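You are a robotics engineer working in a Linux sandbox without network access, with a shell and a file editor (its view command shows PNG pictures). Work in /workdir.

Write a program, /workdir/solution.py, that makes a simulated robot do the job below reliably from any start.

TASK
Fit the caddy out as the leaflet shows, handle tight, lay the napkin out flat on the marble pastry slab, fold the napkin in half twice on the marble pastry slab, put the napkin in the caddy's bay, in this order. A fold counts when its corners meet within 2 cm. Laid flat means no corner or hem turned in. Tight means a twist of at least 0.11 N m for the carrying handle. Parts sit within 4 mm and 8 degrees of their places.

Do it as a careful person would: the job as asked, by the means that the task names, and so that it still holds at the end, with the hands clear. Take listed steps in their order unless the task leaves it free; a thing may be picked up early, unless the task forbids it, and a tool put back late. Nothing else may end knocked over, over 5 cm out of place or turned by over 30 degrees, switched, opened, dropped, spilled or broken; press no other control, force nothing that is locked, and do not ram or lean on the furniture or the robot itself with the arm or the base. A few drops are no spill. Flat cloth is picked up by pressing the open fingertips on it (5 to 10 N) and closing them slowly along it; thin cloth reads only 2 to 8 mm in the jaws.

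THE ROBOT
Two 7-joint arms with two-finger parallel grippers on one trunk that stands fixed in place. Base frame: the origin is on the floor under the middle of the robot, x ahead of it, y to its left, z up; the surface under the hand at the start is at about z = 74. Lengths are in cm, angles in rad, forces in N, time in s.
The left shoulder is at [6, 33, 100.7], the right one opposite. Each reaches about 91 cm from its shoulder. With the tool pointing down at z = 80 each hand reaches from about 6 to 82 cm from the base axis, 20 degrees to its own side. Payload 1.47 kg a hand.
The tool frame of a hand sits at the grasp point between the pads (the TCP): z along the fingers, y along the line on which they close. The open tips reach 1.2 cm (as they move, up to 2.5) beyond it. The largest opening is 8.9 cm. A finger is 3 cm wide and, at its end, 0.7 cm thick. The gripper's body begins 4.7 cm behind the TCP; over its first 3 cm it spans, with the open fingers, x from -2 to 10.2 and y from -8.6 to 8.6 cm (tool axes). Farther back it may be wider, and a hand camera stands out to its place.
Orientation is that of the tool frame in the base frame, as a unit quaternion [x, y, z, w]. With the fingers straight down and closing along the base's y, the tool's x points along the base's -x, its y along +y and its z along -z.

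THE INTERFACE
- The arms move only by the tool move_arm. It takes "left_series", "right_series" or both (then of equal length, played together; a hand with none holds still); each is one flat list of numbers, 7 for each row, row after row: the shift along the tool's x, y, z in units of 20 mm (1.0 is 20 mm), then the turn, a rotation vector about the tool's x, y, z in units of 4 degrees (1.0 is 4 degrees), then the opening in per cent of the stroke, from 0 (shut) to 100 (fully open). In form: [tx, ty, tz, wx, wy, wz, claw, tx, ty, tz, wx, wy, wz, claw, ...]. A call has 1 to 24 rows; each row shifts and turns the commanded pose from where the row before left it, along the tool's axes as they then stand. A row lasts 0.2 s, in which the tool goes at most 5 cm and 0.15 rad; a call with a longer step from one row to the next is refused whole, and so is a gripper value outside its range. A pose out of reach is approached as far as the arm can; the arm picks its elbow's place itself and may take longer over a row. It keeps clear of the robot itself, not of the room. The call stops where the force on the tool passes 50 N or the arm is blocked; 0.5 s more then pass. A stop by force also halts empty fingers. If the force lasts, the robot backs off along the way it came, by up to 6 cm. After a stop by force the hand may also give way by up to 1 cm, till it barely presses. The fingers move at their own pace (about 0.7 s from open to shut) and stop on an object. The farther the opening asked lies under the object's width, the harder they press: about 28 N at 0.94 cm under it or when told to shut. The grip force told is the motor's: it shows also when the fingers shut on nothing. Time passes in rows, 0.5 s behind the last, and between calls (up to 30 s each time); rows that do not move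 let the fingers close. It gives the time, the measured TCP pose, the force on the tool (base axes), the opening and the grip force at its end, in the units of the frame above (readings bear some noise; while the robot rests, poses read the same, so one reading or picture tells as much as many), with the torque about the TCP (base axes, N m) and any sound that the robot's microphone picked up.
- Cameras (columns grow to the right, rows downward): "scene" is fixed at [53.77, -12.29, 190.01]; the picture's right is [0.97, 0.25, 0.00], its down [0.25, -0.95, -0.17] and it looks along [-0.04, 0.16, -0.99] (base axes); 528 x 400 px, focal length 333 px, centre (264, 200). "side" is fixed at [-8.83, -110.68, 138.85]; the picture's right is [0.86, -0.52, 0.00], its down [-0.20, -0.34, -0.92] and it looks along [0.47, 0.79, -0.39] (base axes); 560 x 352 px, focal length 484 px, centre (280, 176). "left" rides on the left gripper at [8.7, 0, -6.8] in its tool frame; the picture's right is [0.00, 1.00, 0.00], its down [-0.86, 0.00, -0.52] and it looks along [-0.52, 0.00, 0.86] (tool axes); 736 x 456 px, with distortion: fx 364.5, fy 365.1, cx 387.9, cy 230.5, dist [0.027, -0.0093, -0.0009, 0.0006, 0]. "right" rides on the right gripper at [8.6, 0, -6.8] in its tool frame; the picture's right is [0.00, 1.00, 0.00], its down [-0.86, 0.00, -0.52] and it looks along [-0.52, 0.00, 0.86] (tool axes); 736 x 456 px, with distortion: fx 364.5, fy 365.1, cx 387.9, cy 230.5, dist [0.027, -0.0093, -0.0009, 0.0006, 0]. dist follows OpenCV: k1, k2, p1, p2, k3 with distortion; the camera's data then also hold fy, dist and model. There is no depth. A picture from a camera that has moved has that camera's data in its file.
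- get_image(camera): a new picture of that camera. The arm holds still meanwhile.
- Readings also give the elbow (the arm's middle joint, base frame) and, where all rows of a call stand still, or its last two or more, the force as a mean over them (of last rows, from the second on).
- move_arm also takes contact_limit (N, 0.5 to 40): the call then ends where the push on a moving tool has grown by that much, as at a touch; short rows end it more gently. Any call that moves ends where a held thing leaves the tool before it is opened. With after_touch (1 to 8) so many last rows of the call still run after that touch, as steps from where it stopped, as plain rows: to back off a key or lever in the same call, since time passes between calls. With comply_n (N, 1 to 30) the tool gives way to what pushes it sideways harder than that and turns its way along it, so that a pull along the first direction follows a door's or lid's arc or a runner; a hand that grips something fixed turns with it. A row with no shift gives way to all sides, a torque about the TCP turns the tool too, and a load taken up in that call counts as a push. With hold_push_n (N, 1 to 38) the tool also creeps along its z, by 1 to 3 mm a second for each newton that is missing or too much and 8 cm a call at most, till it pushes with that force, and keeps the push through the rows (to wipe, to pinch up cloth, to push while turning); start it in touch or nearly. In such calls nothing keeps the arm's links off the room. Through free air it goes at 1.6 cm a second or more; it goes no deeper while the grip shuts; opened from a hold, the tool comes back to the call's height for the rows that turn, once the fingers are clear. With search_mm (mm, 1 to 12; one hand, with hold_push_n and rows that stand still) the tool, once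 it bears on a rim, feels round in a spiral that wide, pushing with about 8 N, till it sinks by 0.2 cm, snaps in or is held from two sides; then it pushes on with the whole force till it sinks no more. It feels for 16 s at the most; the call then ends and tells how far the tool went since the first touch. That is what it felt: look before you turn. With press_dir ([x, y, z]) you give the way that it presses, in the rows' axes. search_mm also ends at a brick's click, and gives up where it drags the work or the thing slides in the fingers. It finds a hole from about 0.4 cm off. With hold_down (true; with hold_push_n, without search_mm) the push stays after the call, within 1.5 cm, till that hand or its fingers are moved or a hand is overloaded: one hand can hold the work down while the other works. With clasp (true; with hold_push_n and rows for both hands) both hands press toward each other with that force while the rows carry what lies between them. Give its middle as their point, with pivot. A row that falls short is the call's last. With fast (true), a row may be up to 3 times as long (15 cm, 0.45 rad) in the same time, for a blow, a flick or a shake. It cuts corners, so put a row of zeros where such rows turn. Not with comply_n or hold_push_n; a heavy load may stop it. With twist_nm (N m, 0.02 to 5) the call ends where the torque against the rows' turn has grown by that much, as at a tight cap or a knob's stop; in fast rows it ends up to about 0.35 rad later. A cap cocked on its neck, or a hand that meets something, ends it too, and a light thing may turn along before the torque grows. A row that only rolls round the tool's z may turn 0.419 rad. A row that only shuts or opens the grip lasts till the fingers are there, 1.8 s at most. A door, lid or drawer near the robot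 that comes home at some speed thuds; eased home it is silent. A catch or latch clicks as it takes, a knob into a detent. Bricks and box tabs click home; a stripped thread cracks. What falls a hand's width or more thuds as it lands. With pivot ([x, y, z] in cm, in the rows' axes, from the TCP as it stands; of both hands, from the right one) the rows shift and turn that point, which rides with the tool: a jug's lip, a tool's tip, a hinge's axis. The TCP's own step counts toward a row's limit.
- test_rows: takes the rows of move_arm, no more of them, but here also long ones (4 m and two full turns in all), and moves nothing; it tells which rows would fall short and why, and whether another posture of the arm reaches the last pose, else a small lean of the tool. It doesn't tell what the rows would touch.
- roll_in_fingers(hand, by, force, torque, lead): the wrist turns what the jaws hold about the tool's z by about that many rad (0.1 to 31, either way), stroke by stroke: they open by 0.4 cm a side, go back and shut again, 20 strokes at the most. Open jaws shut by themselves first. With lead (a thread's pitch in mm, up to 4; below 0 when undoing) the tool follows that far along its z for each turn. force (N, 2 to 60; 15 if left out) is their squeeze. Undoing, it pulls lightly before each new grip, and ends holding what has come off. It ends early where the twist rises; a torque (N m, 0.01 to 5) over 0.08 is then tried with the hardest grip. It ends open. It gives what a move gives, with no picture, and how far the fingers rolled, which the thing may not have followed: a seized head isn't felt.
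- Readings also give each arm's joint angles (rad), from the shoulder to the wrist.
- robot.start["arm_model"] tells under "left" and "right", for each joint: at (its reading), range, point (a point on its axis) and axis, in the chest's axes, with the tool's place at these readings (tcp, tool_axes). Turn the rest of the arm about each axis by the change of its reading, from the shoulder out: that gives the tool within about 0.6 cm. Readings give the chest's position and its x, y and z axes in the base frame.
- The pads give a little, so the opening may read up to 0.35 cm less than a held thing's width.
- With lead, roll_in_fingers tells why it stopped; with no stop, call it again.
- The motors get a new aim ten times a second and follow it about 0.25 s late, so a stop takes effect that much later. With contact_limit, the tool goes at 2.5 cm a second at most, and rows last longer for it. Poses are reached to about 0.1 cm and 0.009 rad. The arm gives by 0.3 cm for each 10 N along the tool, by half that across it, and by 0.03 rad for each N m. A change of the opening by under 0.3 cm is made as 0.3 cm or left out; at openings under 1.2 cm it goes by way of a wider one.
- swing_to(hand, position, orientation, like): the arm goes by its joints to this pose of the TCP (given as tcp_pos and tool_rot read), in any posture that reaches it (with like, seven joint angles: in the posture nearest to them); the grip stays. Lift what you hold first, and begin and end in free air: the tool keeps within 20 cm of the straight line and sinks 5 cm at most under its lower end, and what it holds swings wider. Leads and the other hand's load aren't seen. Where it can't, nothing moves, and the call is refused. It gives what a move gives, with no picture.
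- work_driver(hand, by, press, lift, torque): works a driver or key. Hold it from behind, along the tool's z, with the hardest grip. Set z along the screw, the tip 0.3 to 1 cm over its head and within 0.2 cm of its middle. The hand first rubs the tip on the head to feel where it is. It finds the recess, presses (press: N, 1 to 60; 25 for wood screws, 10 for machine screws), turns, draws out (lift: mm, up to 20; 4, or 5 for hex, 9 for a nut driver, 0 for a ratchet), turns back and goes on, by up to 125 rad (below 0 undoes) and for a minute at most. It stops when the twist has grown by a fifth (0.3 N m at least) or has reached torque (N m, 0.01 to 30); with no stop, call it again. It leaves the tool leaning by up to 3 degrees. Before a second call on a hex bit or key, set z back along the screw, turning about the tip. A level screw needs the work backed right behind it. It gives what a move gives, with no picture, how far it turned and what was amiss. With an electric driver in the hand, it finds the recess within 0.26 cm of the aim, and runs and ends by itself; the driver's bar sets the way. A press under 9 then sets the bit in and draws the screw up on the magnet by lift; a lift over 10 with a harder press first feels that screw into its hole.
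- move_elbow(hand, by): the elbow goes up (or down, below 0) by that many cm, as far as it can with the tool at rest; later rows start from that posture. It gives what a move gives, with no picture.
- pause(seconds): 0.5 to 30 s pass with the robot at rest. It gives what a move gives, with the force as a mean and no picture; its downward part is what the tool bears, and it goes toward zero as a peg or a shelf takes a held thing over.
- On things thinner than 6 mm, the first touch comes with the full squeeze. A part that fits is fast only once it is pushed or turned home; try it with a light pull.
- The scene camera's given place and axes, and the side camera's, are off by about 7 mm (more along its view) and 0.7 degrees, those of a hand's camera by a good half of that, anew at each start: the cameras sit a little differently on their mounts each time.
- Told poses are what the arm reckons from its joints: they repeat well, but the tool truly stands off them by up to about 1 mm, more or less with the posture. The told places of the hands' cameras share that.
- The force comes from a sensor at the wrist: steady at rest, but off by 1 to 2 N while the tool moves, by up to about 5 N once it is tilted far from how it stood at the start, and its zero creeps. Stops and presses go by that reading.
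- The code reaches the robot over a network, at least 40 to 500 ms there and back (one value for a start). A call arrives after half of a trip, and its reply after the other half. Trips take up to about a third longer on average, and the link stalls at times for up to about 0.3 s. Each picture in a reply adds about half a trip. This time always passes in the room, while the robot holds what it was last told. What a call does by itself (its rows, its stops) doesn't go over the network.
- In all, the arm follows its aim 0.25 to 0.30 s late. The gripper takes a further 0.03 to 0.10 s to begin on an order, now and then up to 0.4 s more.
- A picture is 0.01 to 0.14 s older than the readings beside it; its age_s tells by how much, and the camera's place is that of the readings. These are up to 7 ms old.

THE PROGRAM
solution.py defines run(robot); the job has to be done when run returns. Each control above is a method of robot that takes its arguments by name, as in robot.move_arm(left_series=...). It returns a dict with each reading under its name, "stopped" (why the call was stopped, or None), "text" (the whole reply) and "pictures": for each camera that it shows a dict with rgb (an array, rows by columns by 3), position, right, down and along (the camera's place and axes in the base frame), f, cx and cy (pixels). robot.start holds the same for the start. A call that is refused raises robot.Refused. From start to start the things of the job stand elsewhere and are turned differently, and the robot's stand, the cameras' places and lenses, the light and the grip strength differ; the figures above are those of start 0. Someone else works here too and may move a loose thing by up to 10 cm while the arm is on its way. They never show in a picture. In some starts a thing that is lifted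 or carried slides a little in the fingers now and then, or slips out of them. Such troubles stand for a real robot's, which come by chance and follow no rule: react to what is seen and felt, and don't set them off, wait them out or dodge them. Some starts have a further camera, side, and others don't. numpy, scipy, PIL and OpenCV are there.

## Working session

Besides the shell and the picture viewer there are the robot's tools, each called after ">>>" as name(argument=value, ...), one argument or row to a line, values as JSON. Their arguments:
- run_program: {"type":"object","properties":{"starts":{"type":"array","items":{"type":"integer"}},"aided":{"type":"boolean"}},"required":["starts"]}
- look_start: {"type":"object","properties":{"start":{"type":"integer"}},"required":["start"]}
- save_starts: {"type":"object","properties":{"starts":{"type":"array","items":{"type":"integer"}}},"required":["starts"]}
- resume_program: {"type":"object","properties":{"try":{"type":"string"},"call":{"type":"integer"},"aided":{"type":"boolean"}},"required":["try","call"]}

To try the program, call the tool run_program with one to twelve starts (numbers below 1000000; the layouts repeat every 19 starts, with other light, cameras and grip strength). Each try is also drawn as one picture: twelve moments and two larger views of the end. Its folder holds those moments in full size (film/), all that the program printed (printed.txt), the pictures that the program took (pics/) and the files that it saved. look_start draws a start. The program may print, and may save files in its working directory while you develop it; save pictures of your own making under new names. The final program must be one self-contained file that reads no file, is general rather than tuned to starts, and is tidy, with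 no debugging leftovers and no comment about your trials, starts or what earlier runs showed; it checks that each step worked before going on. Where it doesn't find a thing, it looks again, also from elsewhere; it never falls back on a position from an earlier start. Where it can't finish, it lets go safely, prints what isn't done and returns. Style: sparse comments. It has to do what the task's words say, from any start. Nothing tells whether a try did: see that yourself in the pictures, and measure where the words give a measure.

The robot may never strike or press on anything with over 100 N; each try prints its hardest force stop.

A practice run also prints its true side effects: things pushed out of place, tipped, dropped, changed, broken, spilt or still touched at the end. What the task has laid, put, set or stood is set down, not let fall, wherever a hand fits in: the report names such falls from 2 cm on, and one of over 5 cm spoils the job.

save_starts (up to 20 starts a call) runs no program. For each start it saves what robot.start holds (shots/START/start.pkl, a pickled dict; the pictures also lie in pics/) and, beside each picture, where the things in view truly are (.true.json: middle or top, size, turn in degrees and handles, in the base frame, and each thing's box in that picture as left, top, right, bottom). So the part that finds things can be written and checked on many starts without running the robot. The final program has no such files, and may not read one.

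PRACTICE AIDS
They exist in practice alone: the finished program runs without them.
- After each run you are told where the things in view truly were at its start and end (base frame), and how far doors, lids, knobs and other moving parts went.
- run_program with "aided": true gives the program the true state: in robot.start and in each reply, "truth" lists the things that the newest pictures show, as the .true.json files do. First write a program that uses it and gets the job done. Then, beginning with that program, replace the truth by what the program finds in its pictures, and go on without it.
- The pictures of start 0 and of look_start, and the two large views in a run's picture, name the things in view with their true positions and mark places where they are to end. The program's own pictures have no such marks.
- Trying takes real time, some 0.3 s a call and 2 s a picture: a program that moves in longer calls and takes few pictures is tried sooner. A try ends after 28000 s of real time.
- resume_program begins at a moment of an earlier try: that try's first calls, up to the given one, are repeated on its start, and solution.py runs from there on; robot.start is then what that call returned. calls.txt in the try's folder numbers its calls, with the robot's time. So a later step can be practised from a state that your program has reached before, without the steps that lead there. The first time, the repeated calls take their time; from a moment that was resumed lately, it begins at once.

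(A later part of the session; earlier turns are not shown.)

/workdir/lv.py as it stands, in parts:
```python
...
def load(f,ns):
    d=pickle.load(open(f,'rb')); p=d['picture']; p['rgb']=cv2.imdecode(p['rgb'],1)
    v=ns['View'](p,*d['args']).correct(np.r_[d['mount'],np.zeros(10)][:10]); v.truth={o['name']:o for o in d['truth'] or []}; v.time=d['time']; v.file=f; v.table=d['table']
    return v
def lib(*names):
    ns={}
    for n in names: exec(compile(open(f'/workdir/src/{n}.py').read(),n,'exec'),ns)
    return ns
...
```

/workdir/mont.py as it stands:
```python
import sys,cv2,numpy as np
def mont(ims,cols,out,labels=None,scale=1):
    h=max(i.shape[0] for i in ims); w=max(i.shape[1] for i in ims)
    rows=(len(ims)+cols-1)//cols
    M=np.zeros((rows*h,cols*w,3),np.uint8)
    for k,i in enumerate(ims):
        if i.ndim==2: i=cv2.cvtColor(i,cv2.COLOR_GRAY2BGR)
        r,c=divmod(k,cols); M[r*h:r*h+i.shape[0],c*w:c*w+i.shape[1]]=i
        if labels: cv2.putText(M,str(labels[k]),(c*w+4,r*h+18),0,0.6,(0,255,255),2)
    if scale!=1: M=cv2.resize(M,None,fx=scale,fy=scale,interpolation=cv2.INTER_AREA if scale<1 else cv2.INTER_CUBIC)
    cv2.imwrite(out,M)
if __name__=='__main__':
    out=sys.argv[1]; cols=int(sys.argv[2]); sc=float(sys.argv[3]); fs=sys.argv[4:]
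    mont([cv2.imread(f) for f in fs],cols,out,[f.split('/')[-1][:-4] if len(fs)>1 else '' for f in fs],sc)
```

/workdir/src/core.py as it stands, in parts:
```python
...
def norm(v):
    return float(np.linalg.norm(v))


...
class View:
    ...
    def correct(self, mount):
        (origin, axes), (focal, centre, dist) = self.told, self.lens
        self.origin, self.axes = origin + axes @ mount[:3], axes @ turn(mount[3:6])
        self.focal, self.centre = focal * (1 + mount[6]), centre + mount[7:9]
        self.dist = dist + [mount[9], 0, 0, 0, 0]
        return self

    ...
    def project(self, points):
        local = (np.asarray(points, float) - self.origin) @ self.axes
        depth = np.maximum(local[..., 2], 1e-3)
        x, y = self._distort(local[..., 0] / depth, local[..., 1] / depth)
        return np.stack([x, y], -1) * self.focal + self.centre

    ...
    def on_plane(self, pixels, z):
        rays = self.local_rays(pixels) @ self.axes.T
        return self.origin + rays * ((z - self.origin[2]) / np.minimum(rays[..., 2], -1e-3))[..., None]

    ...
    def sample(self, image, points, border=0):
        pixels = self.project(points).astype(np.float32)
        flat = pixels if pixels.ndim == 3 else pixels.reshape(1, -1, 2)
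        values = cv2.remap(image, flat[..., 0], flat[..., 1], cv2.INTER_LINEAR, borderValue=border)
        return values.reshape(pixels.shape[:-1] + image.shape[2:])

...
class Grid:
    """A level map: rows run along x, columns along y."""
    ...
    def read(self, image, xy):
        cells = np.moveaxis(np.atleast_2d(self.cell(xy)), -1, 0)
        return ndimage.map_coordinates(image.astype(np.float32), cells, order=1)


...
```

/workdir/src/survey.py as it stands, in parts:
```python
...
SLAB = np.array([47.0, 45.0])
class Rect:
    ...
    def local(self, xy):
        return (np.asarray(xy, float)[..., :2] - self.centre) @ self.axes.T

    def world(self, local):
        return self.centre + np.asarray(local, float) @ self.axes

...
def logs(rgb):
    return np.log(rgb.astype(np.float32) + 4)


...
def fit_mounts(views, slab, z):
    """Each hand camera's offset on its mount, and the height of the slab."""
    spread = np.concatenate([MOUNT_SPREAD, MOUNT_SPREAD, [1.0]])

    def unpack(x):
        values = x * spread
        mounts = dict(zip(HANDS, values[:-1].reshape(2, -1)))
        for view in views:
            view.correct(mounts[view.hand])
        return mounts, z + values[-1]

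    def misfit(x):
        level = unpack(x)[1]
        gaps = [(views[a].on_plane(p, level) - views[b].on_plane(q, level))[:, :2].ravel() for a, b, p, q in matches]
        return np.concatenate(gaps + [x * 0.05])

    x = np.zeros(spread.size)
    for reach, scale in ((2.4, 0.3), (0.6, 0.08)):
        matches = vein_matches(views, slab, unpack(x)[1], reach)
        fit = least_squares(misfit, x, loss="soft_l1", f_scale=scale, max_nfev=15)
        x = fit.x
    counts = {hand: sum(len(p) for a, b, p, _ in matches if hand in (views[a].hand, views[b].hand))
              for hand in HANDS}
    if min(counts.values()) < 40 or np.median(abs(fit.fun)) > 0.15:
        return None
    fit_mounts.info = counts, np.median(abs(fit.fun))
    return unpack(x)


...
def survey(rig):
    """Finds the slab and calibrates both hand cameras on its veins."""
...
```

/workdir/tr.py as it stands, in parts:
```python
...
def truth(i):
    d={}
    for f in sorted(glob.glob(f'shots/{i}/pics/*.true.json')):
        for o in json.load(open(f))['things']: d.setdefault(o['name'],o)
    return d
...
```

>>> run_program(
  starts=[3],
)

```text
start 3: the program ran to its end; ended at 25 s after 27 calls; force stops 0; side effects: none; picture: runs/006_start3/film.png
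truly, at the start (base frame, cm): table caddy middle [44.6, 7.5, 75.9], turned -173.0 degrees; salt shaker middle [35.9, 26.7, 78.3], turned -89.0 degrees; pepper shaker middle [37.4, 34.9, 78.3], turned -154.0 degrees; toothpick holder middle [43.4, 26.8, 78.1], turned -89.0 degrees; mustard pot middle [46.6, 35.6, 77.1], turned -142.0 degrees; mustard pot lid middle [51.4, 27.4, 76.3], turned -89.0 degrees; carrying handle middle [57.3, 33.7, 81.1], turned -89.0 degrees; napkin middle [66.4, -34.7, 75.9], its own corners [[65.9, -43.1, 74.1], [58.6, -34.5, 74.2], [72.8, -24.7, 74.1], [80.9, -35.9, 74.1]], 26% lying open; marble pastry slab top [54.5, -29.5, 74.0], turned 90.0 degrees; caddy's bay top [44.2, 10.4, 75.6], turned -173.0 degrees; small maple board middle [47.1, 16.4, 74.5], turned -89.0 degrees; handle block middle [57.3, 33.7, 75.8], turned -89.0 degrees
truly, at the end (base frame, cm): table caddy middle [44.6, 7.5, 75.9], turned -173.0 degrees; salt shaker middle [35.9, 26.7, 78.3], turned -89.0 degrees; pepper shaker middle [37.4, 34.9, 78.3], turned -154.0 degrees; toothpick holder middle [43.4, 26.8, 78.1], turned -89.0 degrees; mustard pot middle [46.6, 35.6, 77.1], turned -142.0 degrees; mustard pot lid middle [51.4, 27.4, 76.3], turned -89.0 degrees; carrying handle middle [57.3, 33.7, 81.1], turned -89.0 degrees; napkin middle [66.4, -34.7, 75.9], its own corners [[65.9, -43.1, 74.1], [58.6, -34.5, 74.2], [72.8, -24.7, 74.1], [80.9, -35.9, 74.1]], 26% lying open; marble pastry slab top [54.5, -29.5, 74.0], turned 90.0 degrees; caddy's bay top [44.2, 10.4, 75.6], turned -173.0 degrees; small maple board middle [47.1, 16.4, 74.5], turned -89.0 degrees; handle block middle [57.3, 33.7, 75.8], turned -89.0 degrees
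```

```bash
cd /workdir; cat runs/006*/log.txt
```

```text
[2/7] tool [-0.09, -0.06, -0.03] [-0.23, -0.12, -0.28] cam [-0.06, 0.04, -0.19] [0.0, 0.0, 0.0] px [0.0, 0.0]
[4/10] tool [-0.08, -0.03, 0.01] [-0.13, -0.19, -0.12] cam [-0.09, 0.09, -0.18] [0.05, -0.03, 0.16] px [-1.15, 0.23]
[5/13] tool [-0.08, -0.03, 0.0] [-0.13, -0.19, -0.12] cam [-0.09, 0.09, -0.19] [0.04, -0.03, 0.16] px [-1.11, 0.24]
[6/15] tool [-0.08, -0.03, 0.0] [-0.13, -0.19, -0.12] cam [-0.09, 0.09, -0.18] [0.04, -0.03, 0.16] px [-1.11, 0.23]
[12/25] tool [0.06, -0.07, -0.09] [0.09, -0.07, -0.05] cam [0.03, -0.04, -0.22] [0.0, 0.0, 0.0] px [0.0, 0.0]
[14/28] tool [0.04, -0.04, -0.1] [0.16, 0.02, 0.2] cam [0.05, -0.01, -0.23] [-0.01, 0.02, 0.14] px [-0.6, -0.47]
[15/31] tool [0.04, -0.05, -0.1] [0.16, 0.02, 0.2] cam [0.05, -0.02, -0.23] [-0.01, 0.02, 0.14] px [-0.59, -0.46]
[16/34] tool [0.04, -0.05, -0.1] [0.16, 0.02, 0.2] cam [0.05, -0.02, -0.23] [-0.01, 0.02, 0.14] px [-0.59, -0.47]
[20/43] tool [0.11, 0.03, 0.01] [-0.15, 0.33, -0.23] cam [0.15, 0.03, -0.28] [0.0, 0.0, 0.0] px [0.0, 0.0]
[21/47] tool [0.04, -0.03, -0.05] [-0.03, 0.34, -0.34] cam [0.13, -0.0, -0.26] [0.04, -0.05, -0.1] px [-0.05, -0.52]
[22/50] tool [0.04, -0.03, -0.05] [-0.03, 0.34, -0.34] cam [0.13, 0.01, -0.26] [0.04, -0.04, -0.11] px [-0.05, -0.54]
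[24/52] tool [0.04, -0.03, -0.05] [-0.03, 0.34, -0.34] cam [0.13, 0.01, -0.26] [0.04, -0.04, -0.11] px [-0.05, -0.54]
```

```bash
cd /workdir; python3 - <<'E'
s=open('src/survey.py').read()
s=s.replace('''        gaps = [(views[a].on_plane(p, level) - views[b].on_plane(q, level))[:, :2].ravel() for a, b, p, q in matches]
        return np.concatenate(gaps + [x * 0.05])''','''        gaps = [(views[b].project(views[a].on_plane(p, level)) - q).ravel() for a, b, p, q in matches]
        return np.concatenate(gaps + [x * PRI])''').replace("((2.4, 0.3), (0.6, 0.08))","((2.4, 3.0), (0.6, 1.5))").replace("np.median(abs(fit.fun)) > 0.15","np.median(abs(fit.fun)) > 1.5")
open('src/survey.py','w').write(s)
E
cat > cal.py <<'E'
from lv import *
import time
ns=lib('core','cloth_see','survey'); globals().update(ns)
np.set_printoptions(precision=2,suppress=True,linewidth=200)
for pri,lens in ((1.5,1),(1.5,0.01)):
  out={}; ns['PRI']=pri; ns['MOUNT_SPREAD'][6:]*=lens
  for s in [0,1,3,4,5,6,7,9,12,14,17,18]:
    fs=sorted(glob.glob(f'runs/005_start{s}/view_*'))
    vs=[load(f,ns) for f in fs[:7] if 'scene' not in f]
    sl=Rect(vs[0].truth['marble pastry slab']['top'],0,SLAB); t=time.time()
    m,z=fit_mounts(vs,sl,74.0); out[s]=(m,z)
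    k=np.array([1,1,1,57,57,57,100,1,1,100])
    print(s,round(z,2),m['left']*k,m['right']*k,round(fit_mounts.info[1],3),round(time.time()-t,1))
pickle.dump(out,open('cal005.pkl','wb'))
E
python3 cal.py
```

```text
0 73.55 [-1.07  0.05  0.45 -0.35  0.66 -0.49 -1.25 -4.24 -0.63 -0.18] [-0.   -0.55  1.21 -0.04  0.34 -0.42 -1.65  0.83 -2.88 -0.04] 0.239 2.1
1 73.72 [-0.17 -0.45 -0.33 -0.1   0.84 -0.5  -0.03 -1.65 -2.72 -0.27] [-0.03  0.45  0.01  0.03 -0.08 -0.34 -1.84 -0.78 -2.09 -0.47] 0.308 2.0
3 73.53 [-0.3   0.46  1.07 -0.33  0.02 -1.46  1.8  -4.81  7.68  0.66] [ 0.08 -1.44 -0.78 -0.88  0.44 -1.39  4.61  3.56 -0.78  1.1 ] 0.411 2.1
4 74.0 [-0.31  0.62  0.14  0.55 -0.16  0.09 -1.73 -0.78 -4.22 -0.16] [ 0.29  0.16  0.45  0.22 -0.69  0.09 -2.6  -0.69 -1.73 -0.61] 0.159 2.5
5 73.84 [-0.59  0.05  0.07 -0.03  0.07 -0.9  -1.01 -3.57 -0.37 -0.14] [ 0.11  0.26  0.81  0.4  -0.33 -0.57 -1.64  0.59  0.2   0.27] 0.231 2.0
6 73.96 [-0.59  0.17  0.47  0.52 -0.27 -0.41 -2.35 -3.    1.36  0.47] [-0.06  0.59 -0.26  0.41 -0.08  0.24 -0.35 -0.28 -0.19  0.49] 0.375 2.2
7 73.69 [-0.86 -0.27 -0.33 -0.29  0.62 -0.24 -1.   -4.19 -3.85 -1.21] [ 0.43  0.02  0.31  0.47  0.37 -0.31 -2.26  0.21 -3.46 -0.86] 0.306 2.2
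9 74.15 [ 0.06  0.61 -0.87 -0.06 -0.31  0.53 -0.28  0.88 -1.84  0.02] [-0.66 -0.1  -1.09 -0.14 -0.08  0.37  0.41 -1.48 -0.05 -0.15] 0.134 2.2
12 73.77 [-0.15  0.06  0.63  0.11  0.01 -0.15 -0.53 -2.75 -0.16  0.05] [-0.02  0.13 -0.68 -0.32 -0.04 -0.08  0.07  0.46 -0.5  -0.14] 0.117 2.0
14 73.89 [-0.6   0.21 -0.35  0.27  0.17 -1.07  0.09  0.34 -0.18  0.03] [ 0.26 -0.1  -0.47  0.34  0.38 -0.23  0.2  -0.63 -0.39  0.01] 0.1 2.1
17 74.28 [ 0.26 -0.43 -0.27 -0.46 -0.    0.74  2.53  3.35  0.07 -0.53] [ 0.42  0.23 -1.14 -0.29  0.3   0.83  1.36 -0.71  0.74  0.26] 0.258 2.3
18 73.81 [-0.77 -0.15 -0.76  0.26  0.22 -0.02 -0.77 -4.13 -0.73  0.58] [-0.03 -0.18  0.39  0.09  0.32 -0.09 -1.53 -1.77 -3.11  0.26] 0.225 2.2
0 73.52 [-1.09  0.06  0.24 -0.34  1.26 -0.18 -0.   -0.02  0.    0.  ] [ 0.17 -0.77  0.82 -0.72 -0.07 -0.26 -0.    0.   -0.01  0.  ] 0.306 2.1
1 73.66 [-0.25 -0.47  0.03 -0.43  1.14 -0.3   0.   -0.01 -0.   -0.  ] [ 0.17  0.23 -0.33 -0.46 -0.25 -0.26 -0.   -0.   -0.    0.  ] 0.344 2.6
3 73.7 [ 0.03  0.73  0.61  0.77  0.25 -1.43 -0.   -0.01  0.01  0.  ] [-0.04 -1.02 -0.41 -0.79  0.11 -1.29  0.01  0.01 -0.01 -0.  ] 0.6 2.2
4 73.91 [-0.48  0.52  0.14  0.01  0.18  0.18  0.   -0.01 -0.   -0.  ] [ 0.37 -0.13  0.18 -0.24 -0.68  0.03 -0.   -0.   -0.    0.  ] 0.261 2.0
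5 73.8 [-0.57 -0.02 -0.11 -0.11  0.59 -0.91  0.   -0.02  0.    0.  ] [ 0.24  0.31  0.39  0.57 -0.59 -0.68 -0.   -0.    0.    0.  ] 0.289 2.3
6 73.94 [-0.6   0.15 -0.16  0.74  0.19 -0.33 -0.   -0.01  0.01  0.  ] [ 0.    0.43 -0.18  0.2  -0.13  0.26 -0.    0.   -0.    0.  ] 0.48 2.5
7 73.68 [-0.8  -0.22 -0.66 -0.75  1.15 -0.19  0.   -0.04 -0.   -0.  ] [ 0.62 -0.07 -0.4  -0.14  0.07 -0.41 -0.    0.   -0.    0.  ] 0.401 2.4
9 74.13 [ 0.    0.61 -0.95 -0.31 -0.35  0.5  -0.    0.01 -0.   -0.  ] [-0.63 -0.14 -0.86 -0.18  0.1   0.34  0.   -0.   -0.   -0.  ] 0.164 2.4
12 73.78 [-0.07  0.08  0.35  0.09  0.31 -0.14 -0.   -0.02  0.   -0.  ] [-0.05  0.17 -0.73 -0.36 -0.06 -0.09 -0.    0.   -0.   -0.  ] 0.163 2.4
14 73.89 [-0.61  0.2  -0.31  0.24  0.16 -1.14  0.    0.   -0.   -0.  ] [ 0.29 -0.06 -0.38  0.35  0.45 -0.3   0.   -0.   -0.   -0.  ] 0.116 2.1
17 74.29 [ 0.23 -0.44  0.42 -0.5  -0.42  0.44  0.    0.02 -0.01 -0.  ] [ 0.28  0.52 -0.77  0.18  0.65  0.64  0.   -0.01  0.   -0.  ] 0.426 3.4
18 73.72 [-0.83 -0.31 -0.5   0.08  0.93 -0.01  0.   -0.02  0.    0.  ] [ 0.25 -0.24  0.24 -0.32  0.21 -0.25 -0.   -0.   -0.   -0.  ] 0.311 2.6
```

```bash
cd /workdir; python3 - <<'E'
from lv import *
ns=lib('core'); globals().update(ns)
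ims=[];lab=[]
for s,js in [(6,[7,9,10,12,13,14]),(7,[7,11,12])]:
    fs=sorted(glob.glob(f'runs/005_start{s}/view_*'))
    for j in js:
        v=load(fs[j],ns); ims.append(v.rgb[...,::-1]); lab.append(f'{s} {j}')
mont(ims,3,'v/a.png',lab,0.9)
E
```

```text
(no output)
```

View /workdir/v/a.png

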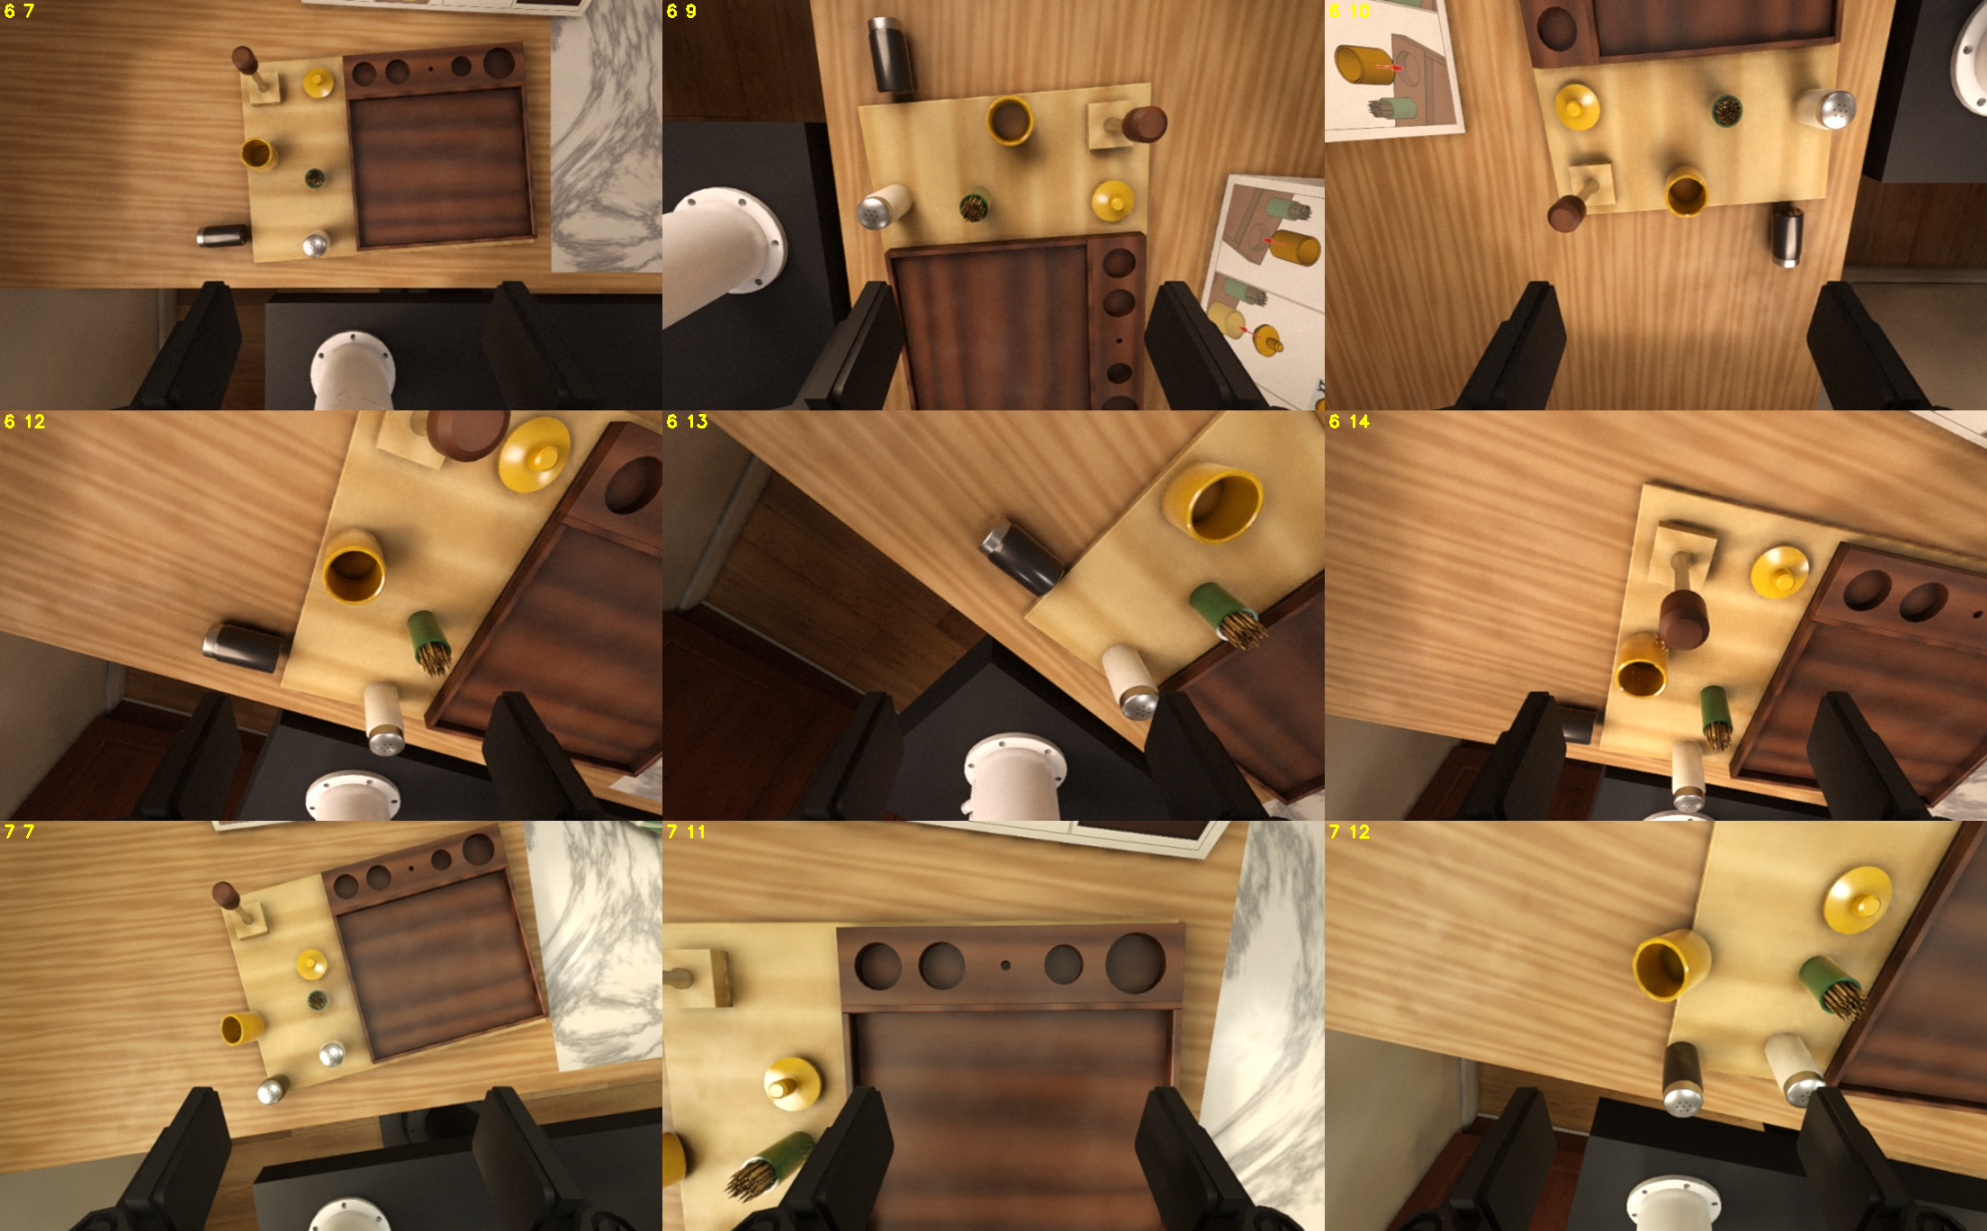

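```bash
cd /workdir; sed -i 's/x \* PRI/x * 1.5/' src/survey.py; cat > cal3.py <<'E'
from lv import *
ns=lib('core','cloth_see','survey'); globals().update(ns)
np.set_printoptions(precision=2,suppress=True,linewidth=200)
H=np.array([[-9.9,11.2],[-5.0,11.2],[0,11.2],[4.4,11.2],[9.6,11.2]]); R0=np.array([1.8,1.8,0.35,1.5,2.3])
def circ(v,c,r,z):
    grey=cv2.GaussianBlur(logs(v.rgb).mean(-1),(0,0),0.7)
    for w in (0.5,0.3,0.2):
        a=np.linspace(0,2*np.pi,60,endpoint=False); d=np.c_[np.cos(a),np.sin(a)]; t=np.linspace(-w,w,21)
        P=c+d[:,None]*np.maximum(r+t,0)[None,:,None]; g=np.gradient(v.sample(grey,np.insert(P,2,z,axis=-1)),axis=1)
        k=g.argmax(1); pts=P[np.arange(60),k]; wt=g.max(1).clip(0)/g.max()
        f=least_squares(lambda x:(np.linalg.norm(pts-x[:2],axis=1)-x[2])*wt,[*c,r],loss='cauchy',f_scale=0.02); c,r=f.x[:2],f.x[2]
    return c,r
res={k:[] for k in range(3)}; ims=[]; out={}
base=ns['MOUNT_SPREAD'].copy()
for s in [0,1,3,4,5,6,7,9,12,14,17,18]:
    fs=sorted(glob.glob(f'runs/005_start{s}/view_*'))
    vs=[load(f,ns) for f in fs[:7] if 'scene' not in f]; v=load(fs[11],ns)
    sl=Rect(vs[0].truth['marble pastry slab']['top'],0,SLAB)
    T=v.truth['table caddy']; C=Rect(T['centre'],np.radians(T['yaw']),(26,28.4))
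    for mode in range(3):
        src=open('src/survey.py').read()
        if mode: src=src.replace("MOUNT_SPREAD, [1.0]]","MOUNT_SPREAD, [0.005]]")
        ns['MOUNT_SPREAD'][6:]=base[6:]*(1 if mode==2 else 0.01); exec(src,ns)
        m,z=ns['fit_mounts'](vs,sl,74.0); v.correct(m['left'])
        if mode==1: out[s]=(m,z)
        o=[circ(v,C.world(h),r,z+2.8) for h,r in zip(H,R0)]
        res[mode].append([[*C.local(c),r] for c,r in o])
        print(s,mode,np.array(res[mode][-1])[2], round(ns['fit_mounts'].info[1],2),end=' | ')
    print()
    g=Grid((11,0),(4,14),0.04,76.8); P=np.insert(C.world(g.xy[...,::-1]),2,76.8,axis=-1); ims.append(v.sample(v.rgb,P)[::-1,:,::-1])
for k in res: print(k,np.median(res[k],0),np.std(res[k],0)[2])
mont(ims,2,'v/a.png'); pickle.dump(out,open('cal005.pkl','wb'))
E
python3 cal3.py
```

```text
0 0 [-0.62 11.28  0.37] 0.31 | 0 1 [-0.62 11.27  0.37] 0.32 | 0 2 [-0.58 11.25  0.37] 0.26 | 
1 0 [ 0.07 11.13  0.35] 0.34 | 1 1 [ 0.05 11.13  0.36] 0.36 | 1 2 [-0.03 11.16  0.36] 0.33 | 
3 0 [-0.33 11.    0.36] 0.6 | 3 1 [-0.3  11.01  0.36] 0.61 | 3 2 [-0.38 11.1   0.34] 0.43 | 
4 0 [-0.43 11.28  0.38] 0.26 | 4 1 [-0.44 11.28  0.38] 0.27 | 4 2 [-0.5  11.34  0.38] 0.16 | 
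5 0 [-0.59 11.3   0.35] 0.29 | 5 1 [-0.56 11.29  0.36] 0.29 | 5 2 [-0.52 11.22  0.36] 0.23 | 
6 0 [-0.55 10.93  0.34] 0.48 | 6 1 [-0.54 10.92  0.34] 0.49 | 6 2 [-0.52 10.88  0.34] 0.38 | 
7 0 [-0.12 11.22  0.15] 0.4 | 7 1 [-0.08 11.22  0.14] 0.41 | 7 2 [-0.11 11.18  0.15] 0.33 | 
9 0 [-0.54 11.3   0.37] 0.16 | 9 1 [-0.54 11.3   0.37] 0.17 | 9 2 [-0.55 11.3   0.37] 0.15 | /workdir/cal3.py:10: RuntimeWarning: invalid value encountered in divide
  k=g.argmax(1); pts=P[np.arange(60),k]; wt=g.max(1).clip(0)/g.max()
Traceback (most recent call last):
  File "/workdir/cal3.py", line 26, in <module>
    o=[circ(v,C.world(h),r,z+2.8) for h,r in zip(H,R0)]
       ~~~~^^^^^^^^^^^^^^^^^^^^^^
  File "/workdir/cal3.py", line 11, in circ
    f=least_squares(lambda x:(np.linalg.norm(pts-x[:2],axis=1)-x[2])*wt,[*c,r],loss='cauchy',f_scale=0.02); c,r=f.x[:2],f.x[2]
ValueError: Residuals are not finite in the initial point.
```

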